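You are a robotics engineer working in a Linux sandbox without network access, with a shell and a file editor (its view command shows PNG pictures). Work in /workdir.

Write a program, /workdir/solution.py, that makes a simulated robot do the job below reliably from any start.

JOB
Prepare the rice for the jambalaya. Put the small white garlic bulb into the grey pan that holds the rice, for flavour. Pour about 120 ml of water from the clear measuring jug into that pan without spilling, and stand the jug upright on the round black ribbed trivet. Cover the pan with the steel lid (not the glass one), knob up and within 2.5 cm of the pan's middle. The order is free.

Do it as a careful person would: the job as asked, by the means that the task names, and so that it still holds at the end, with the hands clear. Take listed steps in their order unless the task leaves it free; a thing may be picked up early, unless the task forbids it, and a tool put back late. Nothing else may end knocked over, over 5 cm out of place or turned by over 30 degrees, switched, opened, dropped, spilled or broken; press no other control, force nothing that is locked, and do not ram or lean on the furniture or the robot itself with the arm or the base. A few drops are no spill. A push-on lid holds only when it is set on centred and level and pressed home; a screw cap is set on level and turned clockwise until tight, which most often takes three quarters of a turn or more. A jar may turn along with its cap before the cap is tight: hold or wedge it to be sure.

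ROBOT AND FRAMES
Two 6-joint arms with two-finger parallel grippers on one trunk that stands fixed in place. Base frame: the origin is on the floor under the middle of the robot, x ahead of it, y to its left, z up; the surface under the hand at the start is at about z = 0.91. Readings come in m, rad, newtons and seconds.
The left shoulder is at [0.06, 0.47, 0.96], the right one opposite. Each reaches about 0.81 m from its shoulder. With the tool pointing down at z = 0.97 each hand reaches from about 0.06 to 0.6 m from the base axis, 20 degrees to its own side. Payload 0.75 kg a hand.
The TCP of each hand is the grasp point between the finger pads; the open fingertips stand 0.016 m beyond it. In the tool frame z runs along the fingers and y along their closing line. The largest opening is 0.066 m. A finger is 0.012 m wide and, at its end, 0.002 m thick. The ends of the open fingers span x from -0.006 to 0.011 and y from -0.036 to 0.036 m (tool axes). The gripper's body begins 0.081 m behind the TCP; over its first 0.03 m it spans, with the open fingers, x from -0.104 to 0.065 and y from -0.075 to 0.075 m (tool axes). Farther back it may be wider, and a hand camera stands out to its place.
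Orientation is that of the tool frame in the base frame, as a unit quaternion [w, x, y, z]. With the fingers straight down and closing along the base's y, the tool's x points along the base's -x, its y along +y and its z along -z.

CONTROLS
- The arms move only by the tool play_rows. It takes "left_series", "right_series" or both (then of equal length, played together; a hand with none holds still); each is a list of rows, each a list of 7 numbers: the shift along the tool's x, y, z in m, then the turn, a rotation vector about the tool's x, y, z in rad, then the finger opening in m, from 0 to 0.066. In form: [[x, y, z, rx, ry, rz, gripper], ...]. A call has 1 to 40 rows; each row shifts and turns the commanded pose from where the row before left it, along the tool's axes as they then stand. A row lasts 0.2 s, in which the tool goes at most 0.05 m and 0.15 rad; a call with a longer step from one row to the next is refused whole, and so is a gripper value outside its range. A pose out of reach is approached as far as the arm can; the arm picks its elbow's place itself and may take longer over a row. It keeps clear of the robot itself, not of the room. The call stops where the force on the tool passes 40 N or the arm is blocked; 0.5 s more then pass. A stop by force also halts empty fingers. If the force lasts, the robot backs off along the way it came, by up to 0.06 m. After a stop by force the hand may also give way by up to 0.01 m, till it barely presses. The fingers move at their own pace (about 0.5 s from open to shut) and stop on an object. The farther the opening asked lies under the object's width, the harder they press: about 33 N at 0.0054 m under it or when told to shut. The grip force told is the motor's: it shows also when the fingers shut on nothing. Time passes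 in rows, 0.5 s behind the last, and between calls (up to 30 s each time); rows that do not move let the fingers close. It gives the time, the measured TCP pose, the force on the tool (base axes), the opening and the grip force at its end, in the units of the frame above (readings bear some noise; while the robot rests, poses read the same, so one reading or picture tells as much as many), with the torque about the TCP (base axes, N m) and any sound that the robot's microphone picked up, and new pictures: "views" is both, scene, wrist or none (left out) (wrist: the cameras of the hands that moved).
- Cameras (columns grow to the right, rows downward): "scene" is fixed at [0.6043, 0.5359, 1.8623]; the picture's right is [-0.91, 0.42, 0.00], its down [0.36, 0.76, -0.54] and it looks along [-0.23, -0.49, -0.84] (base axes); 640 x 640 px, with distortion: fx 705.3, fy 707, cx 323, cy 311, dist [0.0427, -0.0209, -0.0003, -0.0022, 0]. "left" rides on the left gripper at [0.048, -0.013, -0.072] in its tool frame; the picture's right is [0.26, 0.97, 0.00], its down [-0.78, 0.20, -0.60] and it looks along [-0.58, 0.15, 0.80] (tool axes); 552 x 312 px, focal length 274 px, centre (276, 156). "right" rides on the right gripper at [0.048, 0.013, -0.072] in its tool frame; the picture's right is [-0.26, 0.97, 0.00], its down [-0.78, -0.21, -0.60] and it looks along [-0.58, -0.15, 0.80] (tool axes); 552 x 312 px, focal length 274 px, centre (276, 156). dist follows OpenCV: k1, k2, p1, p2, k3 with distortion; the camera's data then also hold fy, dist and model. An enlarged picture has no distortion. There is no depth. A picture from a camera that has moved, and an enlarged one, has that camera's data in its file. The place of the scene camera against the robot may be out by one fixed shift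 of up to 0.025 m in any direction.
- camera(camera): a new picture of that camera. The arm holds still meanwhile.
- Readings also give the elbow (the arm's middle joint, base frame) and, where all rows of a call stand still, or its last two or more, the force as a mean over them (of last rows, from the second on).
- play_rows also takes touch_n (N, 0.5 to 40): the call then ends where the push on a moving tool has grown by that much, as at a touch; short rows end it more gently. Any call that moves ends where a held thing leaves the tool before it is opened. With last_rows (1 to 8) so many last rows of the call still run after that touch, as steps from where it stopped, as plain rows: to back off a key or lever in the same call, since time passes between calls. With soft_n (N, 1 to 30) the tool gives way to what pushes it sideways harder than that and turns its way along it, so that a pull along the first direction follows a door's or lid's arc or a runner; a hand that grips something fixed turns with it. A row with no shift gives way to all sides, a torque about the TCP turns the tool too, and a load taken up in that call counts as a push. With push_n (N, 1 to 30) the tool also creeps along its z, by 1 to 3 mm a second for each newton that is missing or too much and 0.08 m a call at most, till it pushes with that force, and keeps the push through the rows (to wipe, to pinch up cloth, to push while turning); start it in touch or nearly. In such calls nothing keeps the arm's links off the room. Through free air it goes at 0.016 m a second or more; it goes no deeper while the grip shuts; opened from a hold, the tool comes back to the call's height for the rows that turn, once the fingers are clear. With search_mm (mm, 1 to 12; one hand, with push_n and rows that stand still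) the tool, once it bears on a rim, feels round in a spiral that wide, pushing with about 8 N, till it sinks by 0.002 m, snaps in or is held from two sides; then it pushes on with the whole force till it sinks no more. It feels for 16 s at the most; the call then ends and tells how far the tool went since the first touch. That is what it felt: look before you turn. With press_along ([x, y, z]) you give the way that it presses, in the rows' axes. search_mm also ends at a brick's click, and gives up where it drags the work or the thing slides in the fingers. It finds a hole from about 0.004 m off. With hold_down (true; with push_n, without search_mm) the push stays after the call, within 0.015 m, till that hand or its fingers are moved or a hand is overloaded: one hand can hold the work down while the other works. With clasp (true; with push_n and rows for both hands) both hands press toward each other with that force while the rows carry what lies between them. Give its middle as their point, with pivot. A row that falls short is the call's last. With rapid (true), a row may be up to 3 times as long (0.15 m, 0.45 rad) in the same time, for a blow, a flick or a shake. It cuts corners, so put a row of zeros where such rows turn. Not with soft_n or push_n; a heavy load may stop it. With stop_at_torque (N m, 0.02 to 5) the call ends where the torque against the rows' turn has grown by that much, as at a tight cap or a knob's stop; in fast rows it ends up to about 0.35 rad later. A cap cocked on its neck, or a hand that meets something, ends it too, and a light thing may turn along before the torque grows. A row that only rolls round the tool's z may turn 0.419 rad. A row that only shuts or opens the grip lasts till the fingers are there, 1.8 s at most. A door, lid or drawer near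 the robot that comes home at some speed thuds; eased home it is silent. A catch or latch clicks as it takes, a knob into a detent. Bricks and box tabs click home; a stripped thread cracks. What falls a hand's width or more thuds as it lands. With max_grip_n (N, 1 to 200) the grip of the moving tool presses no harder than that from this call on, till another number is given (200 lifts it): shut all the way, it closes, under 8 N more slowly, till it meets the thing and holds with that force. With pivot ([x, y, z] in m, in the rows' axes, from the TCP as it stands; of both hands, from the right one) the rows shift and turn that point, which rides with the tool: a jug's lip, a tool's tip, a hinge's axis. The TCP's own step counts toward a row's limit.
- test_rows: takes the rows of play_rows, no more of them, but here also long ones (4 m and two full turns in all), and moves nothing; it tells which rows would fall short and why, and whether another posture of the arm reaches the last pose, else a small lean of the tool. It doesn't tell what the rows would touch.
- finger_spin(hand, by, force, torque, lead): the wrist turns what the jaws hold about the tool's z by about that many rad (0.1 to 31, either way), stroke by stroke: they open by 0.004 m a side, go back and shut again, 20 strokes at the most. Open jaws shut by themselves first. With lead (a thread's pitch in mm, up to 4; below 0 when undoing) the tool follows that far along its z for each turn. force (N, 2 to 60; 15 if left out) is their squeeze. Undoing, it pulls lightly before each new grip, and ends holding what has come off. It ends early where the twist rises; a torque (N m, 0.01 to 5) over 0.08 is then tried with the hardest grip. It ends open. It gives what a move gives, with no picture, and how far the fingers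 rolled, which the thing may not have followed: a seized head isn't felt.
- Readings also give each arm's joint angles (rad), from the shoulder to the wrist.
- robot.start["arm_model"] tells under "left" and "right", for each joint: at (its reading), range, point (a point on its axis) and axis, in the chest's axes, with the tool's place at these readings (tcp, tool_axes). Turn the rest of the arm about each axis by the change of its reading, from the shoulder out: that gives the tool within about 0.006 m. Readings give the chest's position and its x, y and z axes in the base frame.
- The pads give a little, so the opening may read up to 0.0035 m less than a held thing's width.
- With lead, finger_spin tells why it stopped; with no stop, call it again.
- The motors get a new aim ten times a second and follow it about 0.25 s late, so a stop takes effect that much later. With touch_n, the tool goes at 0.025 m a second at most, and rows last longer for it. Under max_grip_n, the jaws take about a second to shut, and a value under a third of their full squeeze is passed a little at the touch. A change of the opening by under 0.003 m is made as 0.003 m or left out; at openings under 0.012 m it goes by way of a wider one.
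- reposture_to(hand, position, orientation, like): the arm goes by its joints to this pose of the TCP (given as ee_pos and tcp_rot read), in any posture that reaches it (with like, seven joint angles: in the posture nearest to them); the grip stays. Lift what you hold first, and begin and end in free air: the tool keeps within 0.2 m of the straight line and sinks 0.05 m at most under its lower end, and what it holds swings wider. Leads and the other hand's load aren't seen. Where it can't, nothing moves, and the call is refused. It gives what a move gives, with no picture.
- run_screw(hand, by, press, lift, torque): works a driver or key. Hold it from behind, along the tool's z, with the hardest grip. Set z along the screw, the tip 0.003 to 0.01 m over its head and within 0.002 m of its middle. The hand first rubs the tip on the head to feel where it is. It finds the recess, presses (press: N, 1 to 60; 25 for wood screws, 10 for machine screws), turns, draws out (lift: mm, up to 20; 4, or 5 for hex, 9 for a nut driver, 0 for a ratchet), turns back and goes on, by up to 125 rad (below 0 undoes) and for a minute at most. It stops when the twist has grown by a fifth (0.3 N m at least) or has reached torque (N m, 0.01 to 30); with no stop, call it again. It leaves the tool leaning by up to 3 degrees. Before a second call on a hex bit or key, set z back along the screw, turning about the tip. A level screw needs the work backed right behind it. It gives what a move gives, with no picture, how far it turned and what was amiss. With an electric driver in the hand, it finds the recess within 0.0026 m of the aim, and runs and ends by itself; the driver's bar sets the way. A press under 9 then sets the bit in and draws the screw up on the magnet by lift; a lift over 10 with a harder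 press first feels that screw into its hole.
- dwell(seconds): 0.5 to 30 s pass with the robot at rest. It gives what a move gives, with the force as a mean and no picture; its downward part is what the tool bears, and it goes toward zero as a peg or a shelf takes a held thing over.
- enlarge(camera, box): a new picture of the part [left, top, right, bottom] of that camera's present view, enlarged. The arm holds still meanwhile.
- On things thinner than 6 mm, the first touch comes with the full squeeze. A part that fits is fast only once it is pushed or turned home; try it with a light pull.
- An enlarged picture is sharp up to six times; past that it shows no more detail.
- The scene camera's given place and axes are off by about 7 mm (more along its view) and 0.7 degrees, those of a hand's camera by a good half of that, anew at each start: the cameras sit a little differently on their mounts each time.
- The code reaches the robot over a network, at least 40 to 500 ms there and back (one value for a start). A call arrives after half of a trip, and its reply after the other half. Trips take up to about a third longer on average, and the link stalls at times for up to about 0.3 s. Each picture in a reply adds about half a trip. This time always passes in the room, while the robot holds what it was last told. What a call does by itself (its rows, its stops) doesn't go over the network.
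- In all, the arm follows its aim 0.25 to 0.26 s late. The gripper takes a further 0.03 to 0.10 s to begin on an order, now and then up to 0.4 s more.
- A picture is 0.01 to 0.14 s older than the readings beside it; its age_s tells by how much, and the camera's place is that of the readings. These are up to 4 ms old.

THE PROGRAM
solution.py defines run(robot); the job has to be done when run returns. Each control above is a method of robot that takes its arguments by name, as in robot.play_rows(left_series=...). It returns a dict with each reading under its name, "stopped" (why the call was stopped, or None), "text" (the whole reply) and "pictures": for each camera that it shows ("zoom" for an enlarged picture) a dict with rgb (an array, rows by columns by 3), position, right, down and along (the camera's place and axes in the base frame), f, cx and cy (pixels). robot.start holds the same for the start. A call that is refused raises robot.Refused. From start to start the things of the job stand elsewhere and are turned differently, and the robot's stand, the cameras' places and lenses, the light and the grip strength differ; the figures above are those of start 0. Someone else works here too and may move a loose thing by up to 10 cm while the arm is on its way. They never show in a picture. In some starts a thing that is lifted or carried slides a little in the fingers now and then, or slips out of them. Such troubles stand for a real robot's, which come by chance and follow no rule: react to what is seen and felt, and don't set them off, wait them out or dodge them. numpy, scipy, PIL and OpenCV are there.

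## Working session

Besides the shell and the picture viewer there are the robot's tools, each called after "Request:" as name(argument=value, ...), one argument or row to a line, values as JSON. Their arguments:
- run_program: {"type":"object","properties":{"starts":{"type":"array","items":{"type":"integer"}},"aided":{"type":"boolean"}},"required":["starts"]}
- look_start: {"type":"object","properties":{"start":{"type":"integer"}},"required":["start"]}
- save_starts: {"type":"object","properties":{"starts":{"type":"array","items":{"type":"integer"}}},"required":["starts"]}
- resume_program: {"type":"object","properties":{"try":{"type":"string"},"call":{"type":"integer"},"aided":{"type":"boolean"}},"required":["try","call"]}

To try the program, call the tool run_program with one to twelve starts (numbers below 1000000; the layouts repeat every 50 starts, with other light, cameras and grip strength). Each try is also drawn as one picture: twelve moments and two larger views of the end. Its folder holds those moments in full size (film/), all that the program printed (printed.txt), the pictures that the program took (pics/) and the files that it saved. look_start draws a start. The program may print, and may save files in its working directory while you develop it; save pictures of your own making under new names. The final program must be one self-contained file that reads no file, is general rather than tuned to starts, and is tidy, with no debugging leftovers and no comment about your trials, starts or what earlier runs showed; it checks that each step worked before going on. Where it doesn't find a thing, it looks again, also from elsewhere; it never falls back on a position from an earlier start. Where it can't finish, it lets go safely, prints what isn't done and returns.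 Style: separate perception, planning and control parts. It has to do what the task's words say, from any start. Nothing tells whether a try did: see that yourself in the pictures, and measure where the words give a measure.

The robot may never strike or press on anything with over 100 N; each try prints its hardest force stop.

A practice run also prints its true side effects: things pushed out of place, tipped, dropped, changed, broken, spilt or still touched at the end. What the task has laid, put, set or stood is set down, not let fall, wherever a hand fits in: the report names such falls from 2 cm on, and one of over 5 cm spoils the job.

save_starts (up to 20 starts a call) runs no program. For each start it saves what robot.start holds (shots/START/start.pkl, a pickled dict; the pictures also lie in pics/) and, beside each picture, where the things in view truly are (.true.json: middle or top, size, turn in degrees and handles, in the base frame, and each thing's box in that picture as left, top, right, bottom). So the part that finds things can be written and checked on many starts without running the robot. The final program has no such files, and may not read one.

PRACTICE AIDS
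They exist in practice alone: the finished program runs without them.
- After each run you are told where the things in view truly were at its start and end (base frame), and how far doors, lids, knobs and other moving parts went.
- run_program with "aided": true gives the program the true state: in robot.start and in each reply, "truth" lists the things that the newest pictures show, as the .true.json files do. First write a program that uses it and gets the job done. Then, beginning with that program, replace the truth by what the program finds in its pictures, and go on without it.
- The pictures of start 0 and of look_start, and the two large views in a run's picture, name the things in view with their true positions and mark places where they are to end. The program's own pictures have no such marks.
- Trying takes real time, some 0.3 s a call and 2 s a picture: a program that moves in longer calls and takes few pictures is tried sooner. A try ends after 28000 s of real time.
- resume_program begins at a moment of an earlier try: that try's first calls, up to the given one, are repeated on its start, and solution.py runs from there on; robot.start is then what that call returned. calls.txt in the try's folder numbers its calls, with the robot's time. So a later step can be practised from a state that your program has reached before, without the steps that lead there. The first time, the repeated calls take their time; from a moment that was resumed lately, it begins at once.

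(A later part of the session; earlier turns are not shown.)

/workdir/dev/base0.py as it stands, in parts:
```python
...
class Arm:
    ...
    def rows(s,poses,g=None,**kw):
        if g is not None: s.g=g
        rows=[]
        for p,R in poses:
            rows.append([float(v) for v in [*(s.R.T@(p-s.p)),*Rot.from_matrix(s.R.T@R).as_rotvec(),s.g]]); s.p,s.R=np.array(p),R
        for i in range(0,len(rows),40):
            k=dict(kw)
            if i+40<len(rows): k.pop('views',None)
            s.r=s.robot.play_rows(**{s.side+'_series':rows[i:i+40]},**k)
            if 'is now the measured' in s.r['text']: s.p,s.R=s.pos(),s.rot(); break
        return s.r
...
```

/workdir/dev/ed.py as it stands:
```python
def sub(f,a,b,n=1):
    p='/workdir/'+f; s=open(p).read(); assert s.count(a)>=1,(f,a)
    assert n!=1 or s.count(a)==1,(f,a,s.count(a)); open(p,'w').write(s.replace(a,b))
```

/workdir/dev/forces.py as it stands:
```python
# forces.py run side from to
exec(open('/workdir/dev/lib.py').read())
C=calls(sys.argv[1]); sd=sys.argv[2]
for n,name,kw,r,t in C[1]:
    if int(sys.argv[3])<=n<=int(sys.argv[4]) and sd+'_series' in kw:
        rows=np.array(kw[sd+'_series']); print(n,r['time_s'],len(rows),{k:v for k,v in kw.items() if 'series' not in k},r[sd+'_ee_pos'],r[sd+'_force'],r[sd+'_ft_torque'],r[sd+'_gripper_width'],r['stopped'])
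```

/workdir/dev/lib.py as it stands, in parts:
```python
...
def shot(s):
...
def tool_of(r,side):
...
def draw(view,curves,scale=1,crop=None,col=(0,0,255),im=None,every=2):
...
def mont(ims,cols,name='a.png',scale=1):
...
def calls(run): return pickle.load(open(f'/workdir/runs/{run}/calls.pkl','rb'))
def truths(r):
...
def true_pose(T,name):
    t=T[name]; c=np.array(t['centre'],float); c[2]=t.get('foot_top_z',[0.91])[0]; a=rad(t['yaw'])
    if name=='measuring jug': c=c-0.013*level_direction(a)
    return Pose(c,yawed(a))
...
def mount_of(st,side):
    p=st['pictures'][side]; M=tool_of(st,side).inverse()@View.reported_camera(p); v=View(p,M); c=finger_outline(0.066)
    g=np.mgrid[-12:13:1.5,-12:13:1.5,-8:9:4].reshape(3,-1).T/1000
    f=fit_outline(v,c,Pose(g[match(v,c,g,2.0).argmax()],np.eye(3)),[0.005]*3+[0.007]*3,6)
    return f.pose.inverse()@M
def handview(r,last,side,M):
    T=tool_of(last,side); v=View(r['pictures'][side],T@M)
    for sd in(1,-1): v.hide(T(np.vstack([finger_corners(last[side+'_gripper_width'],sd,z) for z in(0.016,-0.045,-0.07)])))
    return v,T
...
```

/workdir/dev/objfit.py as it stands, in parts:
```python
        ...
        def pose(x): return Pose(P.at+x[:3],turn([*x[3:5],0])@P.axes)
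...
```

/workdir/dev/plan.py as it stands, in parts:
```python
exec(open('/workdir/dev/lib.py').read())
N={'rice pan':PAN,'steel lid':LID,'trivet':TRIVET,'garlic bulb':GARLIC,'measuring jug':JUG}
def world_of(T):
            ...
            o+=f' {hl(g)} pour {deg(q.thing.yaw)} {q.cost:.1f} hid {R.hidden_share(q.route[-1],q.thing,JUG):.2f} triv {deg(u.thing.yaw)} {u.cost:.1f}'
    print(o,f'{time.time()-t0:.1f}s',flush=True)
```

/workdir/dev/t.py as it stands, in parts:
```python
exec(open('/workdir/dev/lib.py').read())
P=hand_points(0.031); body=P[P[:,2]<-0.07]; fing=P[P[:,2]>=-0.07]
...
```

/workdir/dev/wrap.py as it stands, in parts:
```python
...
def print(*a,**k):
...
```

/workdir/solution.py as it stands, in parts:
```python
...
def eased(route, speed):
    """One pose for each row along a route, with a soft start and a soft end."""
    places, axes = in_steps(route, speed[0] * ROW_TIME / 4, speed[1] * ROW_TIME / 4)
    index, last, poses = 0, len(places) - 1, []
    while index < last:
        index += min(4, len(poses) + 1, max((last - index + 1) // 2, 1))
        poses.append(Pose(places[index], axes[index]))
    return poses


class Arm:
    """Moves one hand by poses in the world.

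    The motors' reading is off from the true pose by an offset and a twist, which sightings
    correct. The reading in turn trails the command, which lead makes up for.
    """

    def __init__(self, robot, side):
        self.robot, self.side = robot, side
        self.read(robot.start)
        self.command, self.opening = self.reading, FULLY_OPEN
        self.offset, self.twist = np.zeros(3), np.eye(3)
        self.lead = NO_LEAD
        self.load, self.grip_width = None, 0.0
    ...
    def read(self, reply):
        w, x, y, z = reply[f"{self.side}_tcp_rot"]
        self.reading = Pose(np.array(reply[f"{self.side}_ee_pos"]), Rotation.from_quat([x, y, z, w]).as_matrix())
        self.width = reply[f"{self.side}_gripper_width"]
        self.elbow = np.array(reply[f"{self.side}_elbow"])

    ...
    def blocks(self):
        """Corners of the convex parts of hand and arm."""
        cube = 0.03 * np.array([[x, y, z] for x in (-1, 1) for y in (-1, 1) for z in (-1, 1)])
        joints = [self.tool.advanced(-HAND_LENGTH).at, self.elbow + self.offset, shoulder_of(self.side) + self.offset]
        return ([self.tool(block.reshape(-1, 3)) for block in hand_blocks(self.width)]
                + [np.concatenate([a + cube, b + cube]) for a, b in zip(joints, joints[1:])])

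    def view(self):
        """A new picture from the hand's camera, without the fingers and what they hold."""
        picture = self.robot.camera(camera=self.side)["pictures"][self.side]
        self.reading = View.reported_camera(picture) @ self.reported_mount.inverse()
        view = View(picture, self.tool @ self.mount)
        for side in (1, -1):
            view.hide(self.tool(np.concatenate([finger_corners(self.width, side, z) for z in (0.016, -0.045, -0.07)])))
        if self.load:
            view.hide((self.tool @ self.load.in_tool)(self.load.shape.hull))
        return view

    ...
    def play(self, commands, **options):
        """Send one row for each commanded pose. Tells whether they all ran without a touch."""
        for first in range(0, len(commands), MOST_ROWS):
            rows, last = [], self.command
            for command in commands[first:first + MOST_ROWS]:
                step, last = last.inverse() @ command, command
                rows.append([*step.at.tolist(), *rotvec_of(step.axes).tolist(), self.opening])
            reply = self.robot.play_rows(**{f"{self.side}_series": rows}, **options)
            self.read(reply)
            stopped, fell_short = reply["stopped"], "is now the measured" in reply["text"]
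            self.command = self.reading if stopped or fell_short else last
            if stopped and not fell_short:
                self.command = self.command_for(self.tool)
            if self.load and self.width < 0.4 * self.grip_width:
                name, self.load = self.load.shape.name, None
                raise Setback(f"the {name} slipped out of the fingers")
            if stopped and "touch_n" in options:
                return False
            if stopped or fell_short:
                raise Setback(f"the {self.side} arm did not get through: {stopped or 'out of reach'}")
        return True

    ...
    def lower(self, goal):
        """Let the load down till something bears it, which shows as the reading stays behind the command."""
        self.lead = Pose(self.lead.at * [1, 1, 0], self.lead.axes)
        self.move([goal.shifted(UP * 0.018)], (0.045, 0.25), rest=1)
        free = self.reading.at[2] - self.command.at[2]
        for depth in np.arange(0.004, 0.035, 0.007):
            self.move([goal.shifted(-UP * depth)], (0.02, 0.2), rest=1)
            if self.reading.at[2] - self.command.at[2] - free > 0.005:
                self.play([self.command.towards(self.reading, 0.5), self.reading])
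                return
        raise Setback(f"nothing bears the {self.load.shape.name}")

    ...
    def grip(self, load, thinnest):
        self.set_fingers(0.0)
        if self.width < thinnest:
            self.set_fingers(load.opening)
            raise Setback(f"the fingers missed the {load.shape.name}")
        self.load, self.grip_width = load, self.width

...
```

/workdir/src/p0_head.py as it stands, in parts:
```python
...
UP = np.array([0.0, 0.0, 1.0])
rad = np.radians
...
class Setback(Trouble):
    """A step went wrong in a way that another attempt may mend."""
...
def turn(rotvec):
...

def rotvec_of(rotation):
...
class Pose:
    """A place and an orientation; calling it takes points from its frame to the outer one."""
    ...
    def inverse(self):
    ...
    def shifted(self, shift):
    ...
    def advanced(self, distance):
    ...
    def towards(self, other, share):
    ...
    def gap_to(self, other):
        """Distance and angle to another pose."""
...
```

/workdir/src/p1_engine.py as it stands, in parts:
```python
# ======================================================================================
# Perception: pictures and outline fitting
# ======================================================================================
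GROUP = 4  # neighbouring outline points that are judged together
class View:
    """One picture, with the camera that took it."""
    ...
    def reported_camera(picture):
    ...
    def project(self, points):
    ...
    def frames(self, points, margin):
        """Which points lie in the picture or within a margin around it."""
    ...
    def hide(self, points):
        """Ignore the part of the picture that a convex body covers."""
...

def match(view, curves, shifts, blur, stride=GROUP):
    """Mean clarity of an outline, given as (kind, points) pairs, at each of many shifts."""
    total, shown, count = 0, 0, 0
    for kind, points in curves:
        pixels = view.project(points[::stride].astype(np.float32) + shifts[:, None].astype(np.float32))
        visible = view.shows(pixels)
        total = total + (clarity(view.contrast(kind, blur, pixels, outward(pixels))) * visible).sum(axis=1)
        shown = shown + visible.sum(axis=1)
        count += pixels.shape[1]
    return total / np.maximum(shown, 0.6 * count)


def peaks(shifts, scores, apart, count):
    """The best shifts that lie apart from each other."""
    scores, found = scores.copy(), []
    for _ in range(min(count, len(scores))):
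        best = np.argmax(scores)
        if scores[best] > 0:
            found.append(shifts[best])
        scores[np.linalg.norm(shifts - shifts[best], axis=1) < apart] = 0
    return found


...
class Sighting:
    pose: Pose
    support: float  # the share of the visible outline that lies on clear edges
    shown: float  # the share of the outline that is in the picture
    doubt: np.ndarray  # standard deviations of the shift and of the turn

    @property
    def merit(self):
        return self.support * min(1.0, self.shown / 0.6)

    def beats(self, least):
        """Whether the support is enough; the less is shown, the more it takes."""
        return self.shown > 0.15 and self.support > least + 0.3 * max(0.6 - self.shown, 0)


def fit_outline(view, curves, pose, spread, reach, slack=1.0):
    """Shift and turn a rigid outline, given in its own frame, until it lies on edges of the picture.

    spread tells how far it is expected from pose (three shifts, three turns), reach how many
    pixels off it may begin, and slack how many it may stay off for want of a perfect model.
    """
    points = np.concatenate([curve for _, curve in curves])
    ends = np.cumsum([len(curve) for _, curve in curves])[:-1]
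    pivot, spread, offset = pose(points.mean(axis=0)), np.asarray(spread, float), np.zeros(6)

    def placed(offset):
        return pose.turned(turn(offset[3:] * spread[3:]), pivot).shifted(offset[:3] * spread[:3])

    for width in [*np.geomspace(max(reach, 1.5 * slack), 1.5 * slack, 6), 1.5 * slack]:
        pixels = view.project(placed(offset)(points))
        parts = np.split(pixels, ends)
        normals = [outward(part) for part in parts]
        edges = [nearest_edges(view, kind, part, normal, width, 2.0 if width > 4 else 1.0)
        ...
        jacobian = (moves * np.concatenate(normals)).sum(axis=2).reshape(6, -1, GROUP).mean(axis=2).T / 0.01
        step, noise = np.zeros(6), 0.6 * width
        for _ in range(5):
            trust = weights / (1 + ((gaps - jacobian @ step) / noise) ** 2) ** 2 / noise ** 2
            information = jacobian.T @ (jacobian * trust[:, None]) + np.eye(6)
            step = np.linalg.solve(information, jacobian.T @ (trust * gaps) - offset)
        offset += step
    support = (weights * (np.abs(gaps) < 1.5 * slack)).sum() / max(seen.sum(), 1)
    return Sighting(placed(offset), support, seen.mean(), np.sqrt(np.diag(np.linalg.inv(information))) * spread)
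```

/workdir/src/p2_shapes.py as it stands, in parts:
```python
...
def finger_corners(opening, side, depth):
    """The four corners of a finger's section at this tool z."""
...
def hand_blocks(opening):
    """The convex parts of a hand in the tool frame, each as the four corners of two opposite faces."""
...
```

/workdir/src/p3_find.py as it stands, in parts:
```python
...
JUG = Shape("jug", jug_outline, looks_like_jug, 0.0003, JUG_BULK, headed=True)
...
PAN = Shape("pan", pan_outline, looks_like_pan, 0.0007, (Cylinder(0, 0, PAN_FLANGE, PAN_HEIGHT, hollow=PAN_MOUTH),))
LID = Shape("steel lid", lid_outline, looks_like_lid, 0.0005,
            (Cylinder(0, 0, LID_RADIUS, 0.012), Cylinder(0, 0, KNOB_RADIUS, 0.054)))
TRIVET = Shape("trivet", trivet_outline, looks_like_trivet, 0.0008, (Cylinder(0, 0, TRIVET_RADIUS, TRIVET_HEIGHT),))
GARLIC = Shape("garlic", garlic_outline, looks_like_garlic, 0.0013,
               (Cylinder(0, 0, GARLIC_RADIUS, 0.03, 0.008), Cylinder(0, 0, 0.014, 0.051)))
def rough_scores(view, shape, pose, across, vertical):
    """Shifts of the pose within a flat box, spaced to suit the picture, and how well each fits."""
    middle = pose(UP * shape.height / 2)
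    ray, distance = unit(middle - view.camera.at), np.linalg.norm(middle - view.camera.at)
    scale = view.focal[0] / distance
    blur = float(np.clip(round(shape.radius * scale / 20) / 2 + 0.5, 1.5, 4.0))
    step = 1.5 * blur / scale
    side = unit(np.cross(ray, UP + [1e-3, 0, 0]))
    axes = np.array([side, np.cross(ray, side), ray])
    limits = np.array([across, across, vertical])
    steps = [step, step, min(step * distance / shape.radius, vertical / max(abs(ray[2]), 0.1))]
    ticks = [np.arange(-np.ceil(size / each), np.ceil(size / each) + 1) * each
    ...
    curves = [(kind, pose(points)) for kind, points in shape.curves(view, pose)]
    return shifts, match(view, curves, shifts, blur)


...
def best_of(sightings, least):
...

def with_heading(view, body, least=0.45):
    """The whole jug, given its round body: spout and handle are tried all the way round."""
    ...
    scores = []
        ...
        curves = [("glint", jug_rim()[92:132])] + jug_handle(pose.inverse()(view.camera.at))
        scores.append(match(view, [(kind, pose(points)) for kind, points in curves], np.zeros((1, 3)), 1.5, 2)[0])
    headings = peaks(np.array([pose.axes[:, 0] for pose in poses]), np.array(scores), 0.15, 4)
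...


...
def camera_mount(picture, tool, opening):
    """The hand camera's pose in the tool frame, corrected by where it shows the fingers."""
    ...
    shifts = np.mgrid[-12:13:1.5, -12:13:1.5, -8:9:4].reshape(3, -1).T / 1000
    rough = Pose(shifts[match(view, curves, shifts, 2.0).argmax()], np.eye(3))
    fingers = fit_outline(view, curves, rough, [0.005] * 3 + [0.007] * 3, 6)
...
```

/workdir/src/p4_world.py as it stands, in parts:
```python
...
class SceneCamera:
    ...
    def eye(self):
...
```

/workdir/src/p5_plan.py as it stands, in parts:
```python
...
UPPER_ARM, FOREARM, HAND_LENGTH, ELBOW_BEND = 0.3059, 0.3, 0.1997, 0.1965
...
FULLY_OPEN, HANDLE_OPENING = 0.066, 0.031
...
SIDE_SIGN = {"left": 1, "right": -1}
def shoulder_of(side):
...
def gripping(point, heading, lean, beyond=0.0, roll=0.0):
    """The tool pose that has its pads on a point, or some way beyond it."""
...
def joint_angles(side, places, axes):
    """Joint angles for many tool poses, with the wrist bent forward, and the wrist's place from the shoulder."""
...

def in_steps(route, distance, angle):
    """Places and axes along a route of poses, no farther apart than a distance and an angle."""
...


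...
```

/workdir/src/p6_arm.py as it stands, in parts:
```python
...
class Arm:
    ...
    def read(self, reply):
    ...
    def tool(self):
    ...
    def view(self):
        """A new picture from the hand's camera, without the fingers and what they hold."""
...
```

```bash
cd /workdir; cat > /tmp/e.py <<'EOF'
exec(open('/workdir/dev/ed.py').read())
f='src/p1_engine.py'
sub(f,'''def match(view, curves, shifts, blur, stride=GROUP):
    """Mean clarity of an outline, given as (kind, points) pairs, at each of many shifts."""
    total, shown, count = 0, 0, 0
    for kind, points in curves:
        pixels = view.project(points[::stride].astype(np.float32) + shifts[:, None].astype(np.float32))
''','''def match(view, curves, blur, shifts, rotations=np.eye(3), stride=GROUP):
    """Mean clarity of an outline, given as (kind, points) pairs, in each of many places."""
    total, shown, count = 0, 0, 0
    for kind, points in curves:
        pixels = view.project(points[::stride] @ np.swapaxes(rotations, -1, -2) + shifts[:, None])
''')
sub(f,'''def peaks(shifts, scores, apart, count):
    """The best shifts that lie apart from each other."""''','''def peaks(places, scores, apart, count):
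    """The best places that lie apart from each other."""''')
sub(f,"found.append(shifts[best])","found.append(places[best])")
sub(f,"scores[np.linalg.norm(shifts - shifts[best], axis=1) < apart] = 0","scores[np.linalg.norm(places - places[best], axis=1) < apart] = 0")
sub(f,"    doubt: np.ndarray  # standard deviations of the shift and of the turn\n","")
sub(f,"def fit_outline(view, curves, pose, spread, reach, slack=1.0):","def fit_outline(view, curves, pose, spread, reach, slack=1.0, pivot=None):")
sub(f,"    pivot, spread, offset = pose(points.mean(axis=0)), np.asarray(spread, float), np.zeros(6)\n","    pivot = pose(points.mean(axis=0)) if pivot is None else pivot\n    spread, offset = np.asarray(spread, float), np.zeros(6)\n")
sub(f,"    return Sighting(placed(offset), support, seen.mean(), np.sqrt(np.diag(np.linalg.inv(information))) * spread)","    return Sighting(placed(offset), support, seen.mean())")
f='src/p3_find.py'
sub(f,"return shifts, match(view, curves, shifts, blur)","return shifts, match(view, curves, blur, shifts)")
sub(f,"scores.append(match(view, [(kind, pose(points)) for kind, points in curves], np.zeros((1, 3)), 1.5, 2)[0])","scores.append(match(view, curves, 1.5, pose.at[None], pose.axes, stride=2)[0])")
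sub(f,"match(view, curves, shifts, 2.0).argmax()","match(view, curves, 2.0, shifts).argmax()")
sub(f,'''def with_heading(''','''def register(view, things, tcp, angle):
    """The motion that lays several things, all together, on the picture of a hand that may be turned by an angle."""
    curves = [(kind, pose(points)) for shape, pose in things.items() for kind, points in shape.curves(view, pose)]
    curves = [(kind, points) for kind, points in curves if view.frames(points, 0).mean() > 0.15]
    if not curves:
        return None
    ticks = np.linspace(-angle, angle, 2 * int(angle / rad(2)) * 2 + 1)
    swings = np.stack(np.meshgrid(ticks, ticks, ticks[::2]), axis=-1).reshape(-1, 3) @ view.camera.axes.T
    rotations = Rotation.from_rotvec(swings).as_matrix()
    scores = match(view, curves, 3.0, tcp - rotations @ tcp, rotations)
    sightings = []
    for swing in peaks(swings, scores, rad(3), 4):
        rough = Pose(tcp - turn(swing) @ tcp, turn(swing))
        first = fit_outline(view, curves, rough, [0.005] * 3 + [0.02] * 3, 9, 2.0, tcp)
        sightings.append(fit_outline(view, curves, first.pose, [0.002] * 3 + [0.007] * 3, 3, 1.5, tcp))
    return best_of(sightings, 0.3)


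def with_heading(''')
EOF
python3 /tmp/e.py; sed -i 's/match(v,c,g,2.0)/match(v,c,2.0,g)/' dev/lib.py
cat > dev/reg.py <<'EOF'
# reg.py run side  : joint fit on each hand picture, against true poses
exec(open('/workdir/dev/lib.py').read())
N={'rice pan':PAN,'steel lid':LID,'trivet':TRIVET,'garlic bulb':GARLIC,'measuring jug':JUG}
_mm=lambda v:np.round(np.asarray(v)*1000).astype(int).tolist()
ims=[]
for run in sys.argv[2:]:
  side=sys.argv[1]; st,cs,_=calls(run); M=camera_mount(st['pictures'][side],tool_of(st,side),st[side+'_gripper_width']); RM=tool_of(st,side).inverse()@View.reported_camera(st['pictures'][side])
  _,T0=shot(int(run.split('start')[1])%50); T=dict(T0); last=st
  for n,name,kw,r,t in cs:
    T.update(truths(r))
    if side+'_gripper_width' in r: last=r
    if name=='camera' and kw['camera']==side:
        p=r['pictures'][side]; tool=View.reported_camera(p)@RM.inverse(); v=View(p,tool@M)
        for sd in(1,-1): v.hide(tool(np.vstack([finger_corners(last[side+'_gripper_width'],sd,z) for z in(0.016,-0.045,-0.07)])))
        th={sh:true_pose(T,k) for k,sh in N.items() if k in T and (k!='garlic bulb' or T[k]['centre'][2]<0.938)}
        t0=time.time(); s=register(v,th,tool.at,rad(8))
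        if not s: print(run,n,'none'); continue
        tr=s.pose.inverse()@tool
        print(run,n,f'lean {np.degrees(np.arccos(-tool.axes[2,2])):.0f} sup {s.support:.2f} shown {s.shown:.2f} off',_mm(tr.at-tool.at),'in tool',_mm(tool.axes.T@(tr.at-tool.at)),'twist',np.degrees(rotvec_of(tool.axes.T@tr.axes)).round(1),f'{time.time()-t0:.1f}s')
        v.camera=tr@M; im=draw(v,[(k,P(q)) for sh,P in th.items() for k,q in sh.curves(v,P)],1); cv2.putText(im,f'{run} {n}',(4,14),0,0.5,(0,255,0),1); ims.append(im)
mont(ims,3)
EOF
python3 dev/reg.py right 015_start7 015_start15 015_start27
```

```text
015_start7 13 none
015_start7 49 lean 6 sup 0.66 shown 0.61 off [1, -5, -3] in tool [2, -5, 2] twist [-0.1  1.8 -1. ] 0.9s
015_start7 51 lean 34 sup 0.59 shown 0.41 off [1, -5, -4] in tool [1, -6, 4] twist [ 1.1  1.3 -1.4] 0.4s
015_start7 54 none
015_start7 64 lean 9 sup 0.68 shown 0.27 off [0, -6, -1] in tool [4, -5, 1] twist [ 2.7  2.2 -3.9] 0.9s
015_start7 66 lean 61 sup 0.63 shown 0.36 off [0, 0, 0] in tool [0, 0, 0] twist [-6.4  4.1 -3.4] 0.2s
015_start7 68 none
015_start7 73 none
015_start15 13 none
015_start15 47 lean 6 sup 0.76 shown 0.67 off [-6, 2, 3] in tool [4, 5, -3] twist [-2.  -0.6  0.8] 0.8s
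015_start15 49 lean 38 sup 0.55 shown 0.43 off [-5, 2, 0] in tool [3, 3, -3] twist [-1.4  0.1  1.4] 0.8s
015_start15 52 lean 64 sup 0.48 shown 0.55 off [-6, 1, -6] in tool [8, 2, -3] twist [-0.1  0.4  1.9] 0.7s
015_start15 59 lean 64 sup 0.52 shown 0.44 off [-2, 0, -1] in tool [1, 0, -1] twist [-0.5  1.4  2.2] 0.8s
015_start27 13 none
015_start27 49 lean 6 sup 0.76 shown 0.38 off [-1, -1, 3] in tool [1, -1, -3] twist [1.7 1.8 0.7] 0.7s
015_start27 51 lean 53 sup 0.69 shown 0.55 off [3, 0, 0] in tool [-1, 1, 2] twist [ 1.5 -0.2  2.6] 0.6s
015_start27 54 lean 77 sup 0.82 shown 0.25 off [5, -2, 1] in tool [-2, 0, 5] twist [ 0.7 -1.   2.6] 0.4s
015_start27 59 lean 77 sup 0.69 shown 0.22 off [5, -3, 1] in tool [-2, -1, 5] twist [ 4. -3.  9.] 0.4s
```

View /workdir/pics/a.png

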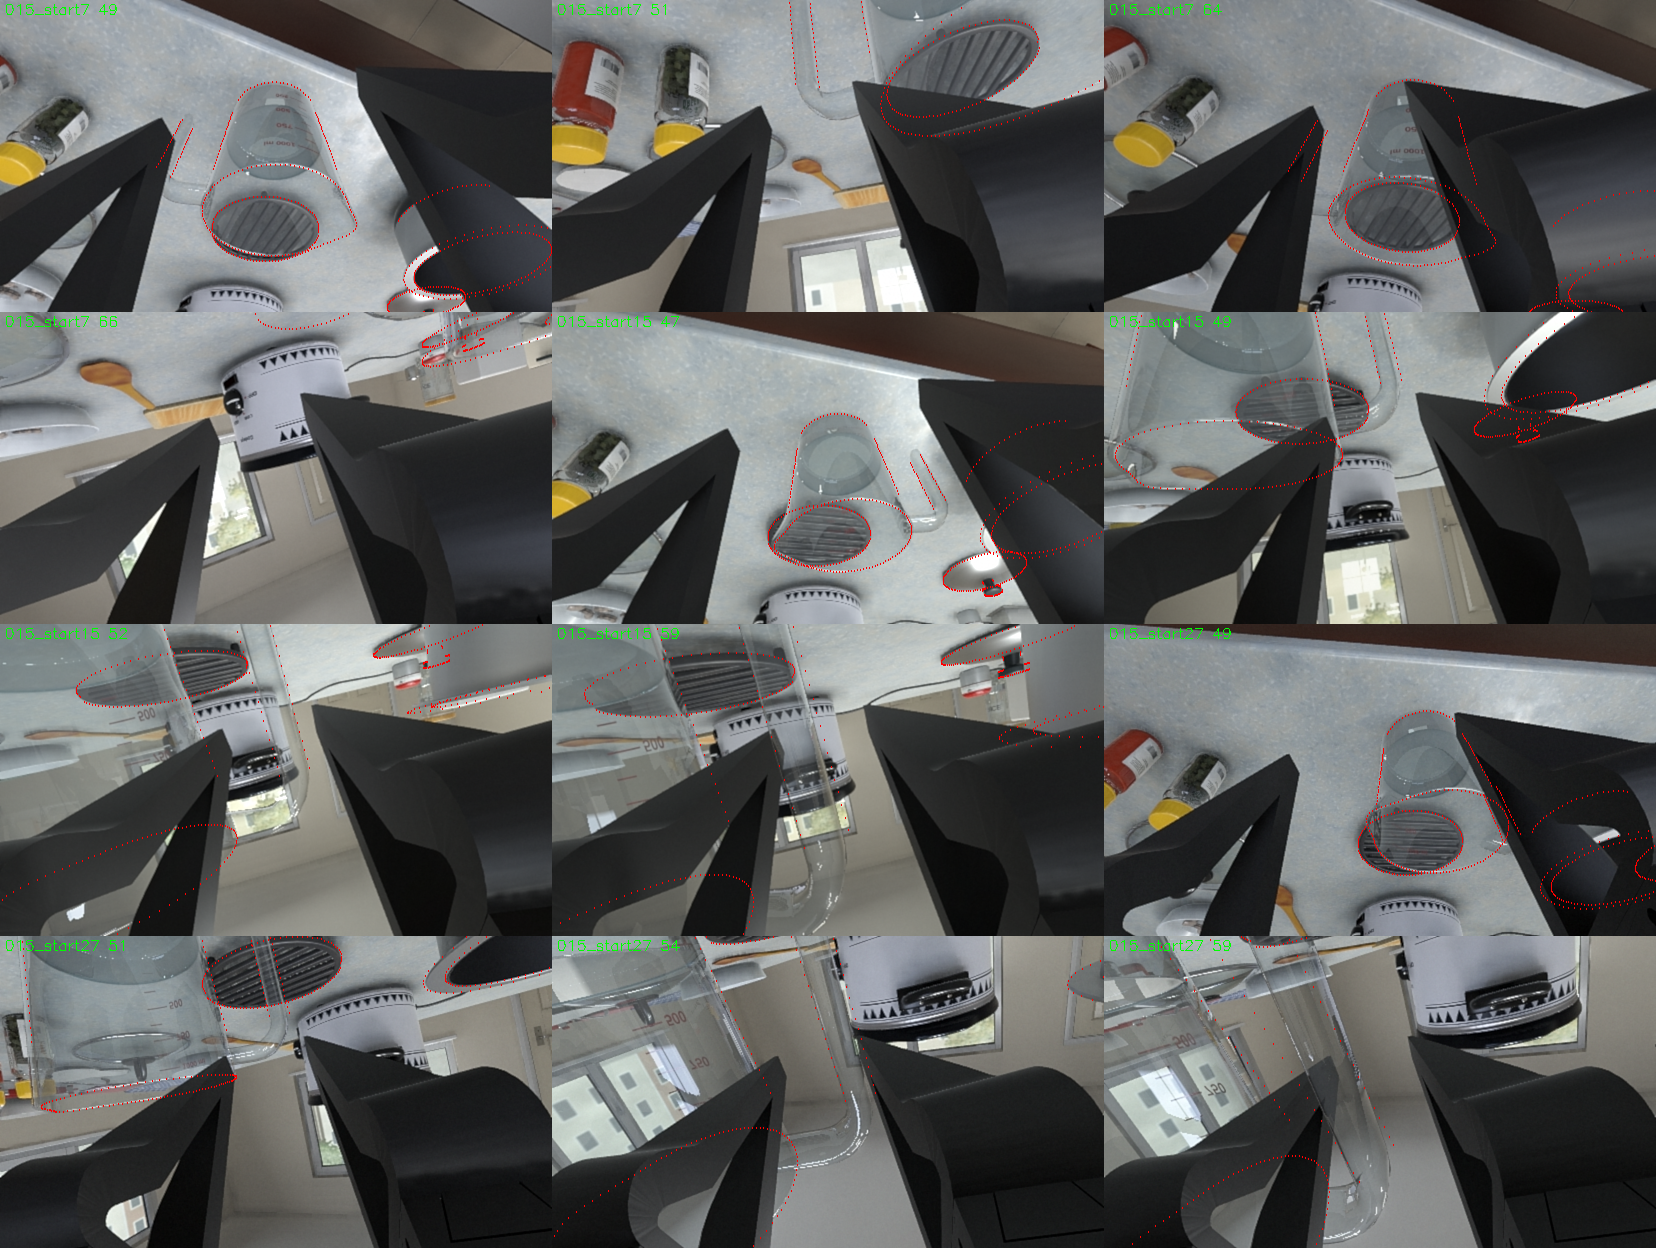

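```bash
cd /workdir; cat > src/p6_arm.py <<'EOF'


# ======================================================================================
# Control: one arm
# ======================================================================================

ROW_TIME, MOST_ROWS, ROW_SHIFT, ROW_TURN = 0.2, 40, 0.048, 0.145
BRISK, STEADY, GENTLE = (0.16, 0.6), (0.1, 0.45), (0.035, 0.2)  # speeds of shift and of turn
# How far the joints trail their commands, turning backward and forward, and how a full jug adds to it.
FRICTION = np.array([[0.0, -0.036, -0.008, -0.003, -0.011, 0.0], [0.0, 0.0, 0.009, 0.005, 0.002, 0.0]])
JUG_SAG = np.array([0.0, -0.015, -0.007, 0.0, 0.0, 0.0])
NUDGE = np.array([0.002, 0.008, 0.004, 0.003, 0.003, 0.003])  # what a joint that sticks is given more
STRETCHED = 1.2  # with the elbow straighter than this, friction alone can read as a hard push


def eased(route, speed):
    """One pose for each row along a route, with a soft start and a soft end."""
    places, axes = in_steps(route, speed[0] * ROW_TIME / 4, speed[1] * ROW_TIME / 4)
    index, last, poses = 0, len(places) - 1, []
    while index < last:
        index += min(4, len(poses) + 1, max((last - index + 1) // 2, 1))
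        poses.append(Pose(places[index], axes[index]))
    return poses


class Leads:
    """How far each joint's command has to be ahead of it; every move teaches this anew."""

    def __init__(self):
        self.edges = FRICTION.copy()

    @staticmethod
    def weights(joints):
        """The shoulder's friction grows with the reach that it bears."""
        return np.array([1, max(wrist_reach(joints[1], joints[2])[0], 0.15) / 0.45, 1, 1, 1, 1])

    def along(self, path, lead):
        """Commands for a path of joint angles, which begins with this lead, and the way each joint turns last."""
        turning, slack, commands = np.zeros(6), path[0], []
        for joints in path[1:]:
            beyond = joints - slack - np.clip(joints - slack, -0.0015, 0.0015)
            turning, slack = np.where(beyond == 0, turning, np.sign(beyond)), slack + beyond
            wanted = np.where(turning > 0, self.edges[1], self.edges[0]) * self.weights(joints)
            lead = lead + np.clip(wanted - lead, -0.03, 0.03) * np.abs(turning)
            commands.append(joints + lead)
        return np.array(commands), turning

    def learn(self, path, turning, reached):
        error = path[-1] - reached
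        stuck = (np.abs(reached - path[0]) < 0.002) & (error * turning > 0.003)
        change = (0.8 * error + stuck * turning * NUDGE) / self.weights(reached)
        self.edges = np.clip(self.edges + change * [turning < 0, turning > 0], FRICTION - 0.05, FRICTION + 0.03)


class Arm:
    """Moves one hand by poses in the world.

    The motors' reading is off from the true pose by an offset and a twist, which sightings
    correct. The reading in turn trails the command, which the leads make up for.
    """

    def __init__(self, robot, side):
        self.robot, self.side = robot, side
        self.read(robot.start)
        self.command, self.opening, self.leads = self.reading, FULLY_OPEN, Leads()
        self.offset, self.twist = np.zeros(3), np.eye(3)
        self.load, self.grip_width, self.offset_when_empty = None, 0.0, self.offset
        picture = robot.start["pictures"][side]
        self.reported_mount = self.reading.inverse() @ View.reported_camera(picture)
        self.mount = camera_mount(picture, self.reading, self.width)

    def read(self, reply):
        w, x, y, z = reply[f"{self.side}_tcp_rot"]
        self.reading = Pose(np.array(reply[f"{self.side}_ee_pos"]), Rotation.from_quat([x, y, z, w]).as_matrix())
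        self.width = reply[f"{self.side}_gripper_width"]
        self.elbow = np.array(reply[f"{self.side}_elbow"])

    @property
    def tool(self):
        return Pose(self.reading.at + self.offset, self.reading.axes @ self.twist)

    @property
    def held(self):
        return self.tool @ self.load.in_tool

    def correct_to(self, tool):
        self.offset, self.twist = tool.at - self.reading.at, self.reading.axes.T @ tool.axes

    def joints_of(self, readings):
        places, axes = np.array([each.at for each in readings]), np.array([each.axes for each in readings])
        return joint_angles(self.side, places, axes)[0]

    def blocks(self):
        """Corners of the convex parts of hand and arm."""
        cube = 0.03 * np.array([[x, y, z] for x in (-1, 1) for y in (-1, 1) for z in (-1, 1)])
        joints = [self.tool.advanced(-HAND_LENGTH).at, self.elbow + self.offset, shoulder_of(self.side) + self.offset]
        return ([self.tool(block.reshape(-1, 3)) for block in hand_blocks(self.width)]
                + [np.concatenate([a + cube, b + cube]) for a, b in zip(joints, joints[1:])])

    def view(self):
        """A new picture from the hand's camera, without the fingers and what they hold."""
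        picture = self.robot.camera(camera=self.side)["pictures"][self.side]
        self.reading = View.reported_camera(picture) @ self.reported_mount.inverse()
        view = View(picture, self.tool @ self.mount)
        for side in (1, -1):
            view.hide(self.tool(np.concatenate([finger_corners(self.width, side, z) for z in (0.016, -0.045, -0.07)])))
        if self.load:
            view.hide(self.held(self.load.shape.hull))
        return view

    def rows_for(self, commands):
        rows = []
        for before, after in zip([self.command] + commands, commands):
            distance, angle = before.gap_to(after)
            count = int(max(distance / ROW_SHIFT, angle / ROW_TURN)) + 1
            for part in range(count):
                begin, end = (before.towards(after, share / count) for share in (part, part + 1))
                step = begin.inverse() @ end
                rows.append(([*step.at.tolist(), *rotvec_of(step.axes).tolist(), self.opening], end))
        return rows

    def play(self, commands):
        """Send rows through these commanded poses; gives the reason if they were cut short."""
        rows = self.rows_for(commands)
        for first in range(0, len(rows), MOST_ROWS):
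            series, ends = zip(*rows[first:first + MOST_ROWS])
            reply = self.robot.play_rows(**{f"{self.side}_series": list(series)})
            self.read(reply)
            hitch = reply["stopped"] or ("out of reach" if "is now the measured" in reply["text"] else None)
            self.command = self.reading if hitch else ends[-1]
            if self.load and self.width < 0.4 * self.grip_width:
                raise Setback(f"the {self.forget_load().shape.name} slipped out of the fingers")
            if hitch:
                return hitch
        return None

    def follow(self, poses, learn):
        readings = [Pose(pose.at - self.offset, pose.axes @ self.twist.T) for pose in poses]
        commanded, *path = self.joints_of([self.command, self.reading] + readings)
        commands, turning = self.leads.along(path, commanded - path[0])
        hitch = self.play(tool_poses(self.side, commands))
        if learn and not hitch:
            self.leads.learn(path, turning, self.joints_of([self.reading])[0])
        return hitch

    def move(self, route, speed, rest=1, learn=True):
        """Go along a route. A stop that only the friction of a stretched arm set off is no reason to give up."""
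        for _ in range(6):
            poses = eased([self.tool] + route, speed)
            hitch = self.follow(poses + poses[-1:] * max(rest, 3 - len(poses)), learn)
            if not hitch:
                return
            if self.joints_of([self.reading])[0, 2] > STRETCHED:
                break
            gaps = [distance + 0.1 * angle for distance, angle in map(self.tool.gap_to, poses)]
            route = poses[min(int(np.argmin(gaps)) + 1, len(poses) - 1):]
        raise Setback(f"the {self.side} arm did not get through: {hitch}")

    def settle(self, goal, tolerance):
        for _ in range(3):
            distance, angle = self.tool.gap_to(goal)
            if distance < tolerance and angle < 10 * tolerance:
                return
            self.move([goal], GENTLE)

    def go(self, route, speed, tolerance):
        self.move(route, speed)
        self.settle(route[-1], tolerance)

    def lower(self, goal):
        """Let the load down till something bears it, which shows as the hand stays behind; then rest it there."""
        self.move([goal.shifted(UP * 0.018)], (0.045, 0.25))
        free = np.clip(self.tool.at[2] - goal.at[2] - 0.018, -0.004, 0.004)
        for depth in np.arange(0.004, 0.04, 0.007):
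            self.move([goal.shifted(-UP * depth)], (0.02, 0.2), learn=False)
            if self.tool.at[2] - goal.at[2] + depth - free > 0.005:
                joints = self.joints_of([self.reading])
                at_rest = tool_poses(self.side, joints + 0.4 * FRICTION.sum(axis=0) * Leads.weights(joints[0]))[0]
                self.play([self.command.towards(at_rest, 0.5), at_rest])
                return
        raise Setback(f"nothing bears the {self.load.shape.name}")

    def set_fingers(self, opening):
        self.opening = opening
        self.play([self.command])

    def grip(self, load, thinnest):
        self.set_fingers(0.0)
        if self.width < thinnest:
            raise Setback(f"the fingers missed the {load.shape.name}")
        self.load, self.grip_width, self.offset_when_empty = load, self.width, self.offset

    def forget_load(self):
        load, self.load, self.offset, self.leads = self.load, None, self.offset_when_empty, Leads()
        self.opening = load.opening
        return load

    def release(self):
        self.forget_load()
        self.play([self.command])
        self.play([self.command] * 2)
EOF
cat > /tmp/e.py <<'EOF'
exec(open('/workdir/dev/ed.py').read())
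f='src/p5_plan.py'
sub(f,'''def in_steps(''','''def wrist_reach(lift, elbow):
    """How far the wrist lies out from the shoulder and above it."""
    upper, fore = lift + ELBOW_BEND, lift + elbow
    return UPPER_ARM * np.sin(upper) + FOREARM * np.sin(fore), UPPER_ARM * np.cos(upper) + FOREARM * np.cos(fore)


def tool_poses(side, joints):
    """The tool poses for many sets of joint angles, with the elbow kept from straightening out."""
    swing, lift, elbow, roll, pitch, spin = (joints * [-SIDE_SIGN[side], 1, 1, -SIDE_SIGN[side], 1, -SIDE_SIGN[side]]).T
    excess = np.maximum(ELBOW_BEND + 0.1 - elbow, 0)
    lift, elbow = lift - excess / 2, elbow + excess
    out, up = wrist_reach(lift, elbow)
    axes = (Rotation.from_euler("ZY", np.column_stack([swing, lift + elbow]))
            * Rotation.from_euler("ZYZ", np.column_stack([roll, pitch, spin]))).as_matrix()
    wrist = np.column_stack([out * np.cos(swing), out * np.sin(swing), up]) + shoulder_of(side)
    return [Pose(at, each).advanced(HAND_LENGTH) for at, each in zip(wrist, axes)]


def in_steps(''')
EOF
python3 /tmp/e.py; cat > dev/t.py <<'EOF'
exec(open('/workdir/dev/lib.py').read())
for sd in('left','right'):
    P=[gripping(np.array([0.45,0.1*SIDE_SIGN[sd],1.0]),h,l) for h,l in[(0.3,0.2),(-1,1.1),(1,1.0)]]
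    q,_=joint_angles(sd,np.array([p.at for p in P]),np.array([p.axes for p in P]))
    print([a.gap_to(b) for a,b in zip(P,tool_poses(sd,q))])
EOF
python3 dev/t.py; python3 dev/forces.py 015_start0 left 30 60; python3 dev/forces.py 015_start15 left 117 140;  grep -n "stopped\|Stopped\|force" runs/015_start0/log.txt runs/015_start27/log.txt | cut -c1-400
```

```text
[(np.float64(5.551115123125783e-17), np.float64(5.055469716953898e-17)), (np.float64(1.1857187100668868e-16), np.float64(6.884267956144354e-16)), (np.float64(0.01080058321373036), np.float64(0.04818308264896113))]
[(np.float64(2.482534153247273e-16), np.float64(8.447595963491058e-17)), (np.float64(0.010632461695079263), np.float64(0.04818308264896097)), (np.float64(5.551115123125783e-17), np.float64(1.316392425640234e-16))]
31 54.4 31 {} [0.5151, 0.0013, 1.0667] [-20.9, 19.2, -8.2] [0.21, 0.33, -0.19] 0.0538 None
33 58.7 9 {} [0.5134, -0.0134, 1.0289] [-24.6, 22.9, -10.2] [-0.33, -0.2, 0.09] 0.0538 None
34 60.3 4 {} [0.513, -0.0148, 1.0301] [-0.1, 1.2, 1.8] [0.45, 0.21, -0.11] 0.0538 None
36 64.2 13 {} [0.5126, -0.0147, 0.9597] [-24.9, 24.2, -6.8] [-0.35, -0.1, 0.05] 0.0538 None
37 67.0 10 {} [0.5139, -0.0158, 0.9568] [19.9, -18.4, 20.0] [1.3, 0.62, -0.05] 0.0538 None
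38 68.1 2 {} [0.514, -0.0158, 0.9568] [-13.7, 12.5, -0.1] [0.21, 0.01, 0.1] 0.0538 None
40 69.8 1 {} [0.5144, -0.0152, 0.9564] [-8.8, 7.9, 2.3] [-0.02, 0.16, 0.05] 0.0657 None
41 71.0 2 {} [0.5144, -0.0152, 0.9564] [-8.5, 8.6, 2.3] [0.09, 0.18, 0.08] 0.0657 None
42 73.1 17 {} [0.5132, -0.0154, 0.9709] [-22.7, 22.2, -6.3] [-0.33, -0.19, 0.03] 0.0657 stopped in row 7 (left hand): the force on the tool passed its limit at 40 N (the readings are from after the stop); the commanded pose is now the measured one
43 75.7 9 {} [0.4998, 0.0099, 0.9989] [24.1, -22.1, 4.0] [-0.21, -0.35, 0.16] 0.0657 None
44 81.7 26 {} [0.2413, 0.5758, 1.1651] [2.5, 0.1, -1.3] [-0.2, 0.17, 0.0] 0.0657 None
117 209.0 19 {} [0.4759, 0.2536, 1.1293] [-19.5, 10.4, -14.7] [-0.27, -0.29, -0.04] 0.0659 None
119 215.2 16 {} [0.6523, 0.1899, 1.0222] [3.4, -3.1, 5.9] [0.21, 0.32, -0.05] 0.0659 None
121 218.6 8 {} [0.7074, 0.1754, 0.9796] [-23.7, 10.0, -2.6] [-0.12, -0.34, 0.04] 0.0659 None
122 220.1 4 {} [0.7087, 0.1756, 0.9817] [-22.6, 8.7, -4.0] [-0.09, -0.34, 0.02] 0.0659 None
124 221.6 2 {} [0.7085, 0.1757, 0.9784] [10.5, -6.8, 4.7] [0.23, 0.36, -0.01] 0.0659 None
125 223.1 4 {} [0.7092, 0.1776, 0.9768] [13.7, -5.0, 1.2] [0.05, 0.14, -0.02] 0.0659 None
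126 224.9 5 {} [0.7077, 0.1751, 0.9755] [13.8, -6.7, -0.4] [0.19, 0.24, 0.02] 0.0659 None
127 226.6 5 {} [0.7084, 0.177, 0.9769] [18.0, -6.8, -2.3] [0.05, 0.25, -0.02] 0.0659 None
128 230.1 14 {} [0.7376, 0.1628, 0.9561] [-28.9, 11.8, -2.4] [-0.09, -0.3, 0.05] 0.0659 None
129 231.6 4 {} [0.7385, 0.1619, 0.9579] [4.8, -1.8, 3.4] [0.2, 0.22, -0.01] 0.0659 None
130 233.3 4 {} [0.7378, 0.1623, 0.951] [20.1, -8.9, 1.5] [0.15, 0.25, -0.02] 0.0659 None
131 235.2 6 {} [0.7379, 0.1623, 0.9558] [7.5, -3.0, -1.0] [0.03, 0.17, 0.01] 0.0659 None
133 237.7 7 {} [0.7457, 0.1582, 0.9858] [-29.6, 13.5, -3.8] [-0.1, -0.33, -0.03] 0.0659 None
134 239.8 7 {} [0.7429, 0.161, 0.9545] [-4.1, 2.7, -3.4] [-0.16, -0.28, 0.01] 0.0659 None
135 241.8 6 {} [0.7423, 0.1604, 0.9587] [-7.4, 3.3, -3.8] [-0.07, -0.31, 0.05] 0.0659 None
136 243.3 1 {} [0.7422, 0.1597, 0.9591] [-0.9, 0.3, 0.1] [0.03, -0.19, -0.01] 0.0337 None
137 245.6 8 {} [0.7418, 0.1602, 0.9913] [-22.4, 10.8, -6.5] [-0.19, -0.32, 0.0] 0.0337 None
runs/015_start0/log.txt:29:[42 73s] play_rows ['stopped in row 7 (left hand): the force on the tool passed its limit at 40 N (the readings are from after the stop); the commanded pose is now the measured one']
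runs/015_start0/log.txt:30:[42 73s] PRINT Trying again, because the left arm did not get through: stopped in row 7 (left hand): the force on the tool passed its limit at 40 N (the readings are from after the stop); the commanded pose is now the measured one.
runs/015_start27/log.txt:48:[79 148s] play_rows ['stopped in row 2 (right hand): the force on the tool passed its limit at 40 N (the readings are from after the stop); the commanded pose is now the measured one']
runs/015_start27/log.txt:49:[79 148s] settle raised Setback('the right arm did not get through: stopped in row 2 (right hand): the force on the tool passed its limit at 40 N (the readings are from after the stop); the commanded pose is now the measured one')
runs/015_start27/log.txt:50:[79 148s] PRINT Trying again, because the right arm did not get through: stopped in row 2 (right hand): the force on the tool passed its limit at 40 N (the readings are from after the stop); the commanded pose is now the measured one.
```

```bash
cd /workdir; for s in 0 7 15 27; do grep -m6 "confirm" runs/015_start$s/log.txt | cut -c1-150; done; cat > dev/t.py <<'EOF'
exec(open('/workdir/dev/lib.py').read())
ims=[]
for s in (7,15,27):
    st,cs,_=calls(f'015_start{s}')
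    v=[r['pictures']['left']['rgb'][...,::-1] for n,name,kw,r,t in cs if name=='camera' and kw['camera']=='left' and 38<n<48]
    ims+=v[:2]
mont(ims,2)
EOF
python3 dev/t.py
```

```text
[4 6s] confirm pan sup 0.91 shown 1.00 shift [1, 2, 4] turn [ 0.4  0.5 -0. ] tilt 0.6 ('vs true', [-14, 9, -14], 0) 0.3s
[6 6s] confirm steel lid sup 0.84 shown 1.00 shift [0, 0, 0] turn [-0.4 -0.2 -0. ] tilt 0.5 ('vs true', [-15, 11, 0], 0) 0.1s
[8 6s] confirm trivet sup 0.70 shown 1.00 shift [0, 3, 4] turn [-0.4 -0.1  0. ] tilt 0.4 ('vs true', [-12, 11, 4], 0) 0.1s
[10 6s] confirm jug sup 0.77 shown 1.00 shift [-1, 1, -3] turn [-0.8 -0.1  0. ] tilt 0.8 ('vs true', [-13, 3, -3], 0) 0.1s
[12 6s] confirm garlic sup 0.73 shown 1.00 shift [3, 4, 14] turn [-0.1  0.  -0. ] tilt 0.1 ('vs true', [-13, 14, 14], 0) 0.2s
[14 6s] confirm garlic sup 0.73 shown 1.00 shift [3, 4, 14] turn [-0.1  0.  -0. ] tilt 0.1 ('vs true', [-13, 14, 14], 0) 0.1s
[4 5s] confirm pan sup 0.96 shown 1.00 shift [1, 0, 2] turn [ 0.1 -0.   0. ] tilt 0.1 ('vs true', [15, 13, -3], 0) 0.2s
[6 5s] confirm steel lid sup 0.90 shown 1.00 shift [0, 0, -1] turn [ 0.   0.3 -0. ] tilt 0.3 ('vs true', [19, 9, -1], 0) 0.1s
[8 5s] confirm trivet sup 0.67 shown 1.00 shift [-1, 0, 0] turn [-0.2  0.3  0. ] tilt 0.3  0.1s
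[10 5s] confirm jug sup 0.87 shown 1.00 shift [-2, 0, -5] turn [-0.2  0.   0. ] tilt 0.2 ('vs true', [4, 11, -5], 0) 0.2s
[12 5s] confirm garlic sup 0.82 shown 1.00 shift [11, -1, 14] turn [0.  0.1 0. ] tilt 0.1 ('vs true', [33, 11, 14], 0) 0.1s
[14 5s] confirm garlic sup 0.82 shown 1.00 shift [11, -1, 14] turn [0.  0.1 0. ] tilt 0.1 ('vs true', [33, 11, 14], 0) 0.1s
[4 6s] confirm pan sup 0.89 shown 1.00 shift [0, 1, 0] turn [-1.   0.4  0. ] tilt 1.0 ('vs true', [-17, -22, -14], 0) 0.1s
[6 6s] confirm steel lid sup 0.87 shown 1.00 shift [-1, -7, 6] turn [ 0.5 -0.4 -0. ] tilt 0.7 ('vs true', [-15, -26, 6], 0) 0.1s
[8 6s] confirm trivet sup 0.77 shown 1.00 shift [0, -3, 5] turn [ 0.5 -0.4 -0. ] tilt 0.6  0.1s
[10 6s] confirm jug sup 0.88 shown 1.00 shift [0, -2, -2] turn [ 0.5 -0.3  0. ] tilt 0.6 ('vs true', [-17, -23, -2], 0) 0.1s
[12 6s] confirm garlic sup 0.69 shown 1.00 shift [0, -18, 13] turn [ 0.2  0.1 -0. ] tilt 0.2 ('vs true', [-16, -38, 13], 0) 0.1s
[14 6s] confirm garlic sup 0.73 shown 1.00 shift [1, -17, 14] turn [0.2 0.1 0. ] tilt 0.2 ('vs true', [-16, -39, 14], 0) 0.1s
[4 5s] confirm pan sup 0.95 shown 1.00 shift [2, 0, 4] turn [-0.9  0.2 -0. ] tilt 0.9 ('vs true', [1, -41, 5], 0) 0.1s
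[6 5s] confirm steel lid sup 0.93 shown 1.00 shift [0, 0, 0] turn [0.  0.1 0. ] tilt 0.1 ('vs true', [1, -41, 0], 0) 0.1s
[8 5s] confirm trivet sup 0.70 shown 1.00 shift [0, 0, 1] turn [-0.2  0.1 -0. ] tilt 0.3  0.1s
[10 5s] confirm jug sup 0.86 shown 1.00 shift [0, 1, -3] turn [-0.2 -0.  -0. ] tilt 0.2 ('vs true', [-2, -46, -3], 0) 0.3s
[12 5s] confirm garlic sup 0.88 shown 1.00 shift [12, -5, 14] turn [0.1 0.2 0. ] tilt 0.2 ('vs true', [15, -48, 14], 0) 0.1s
[14 5s] confirm garlic sup 0.88 shown 1.00 shift [12, -4, 15] turn [0.1 0.2 0. ] tilt 0.2 ('vs true', [15, -48, 15], 0) 0.1s
```

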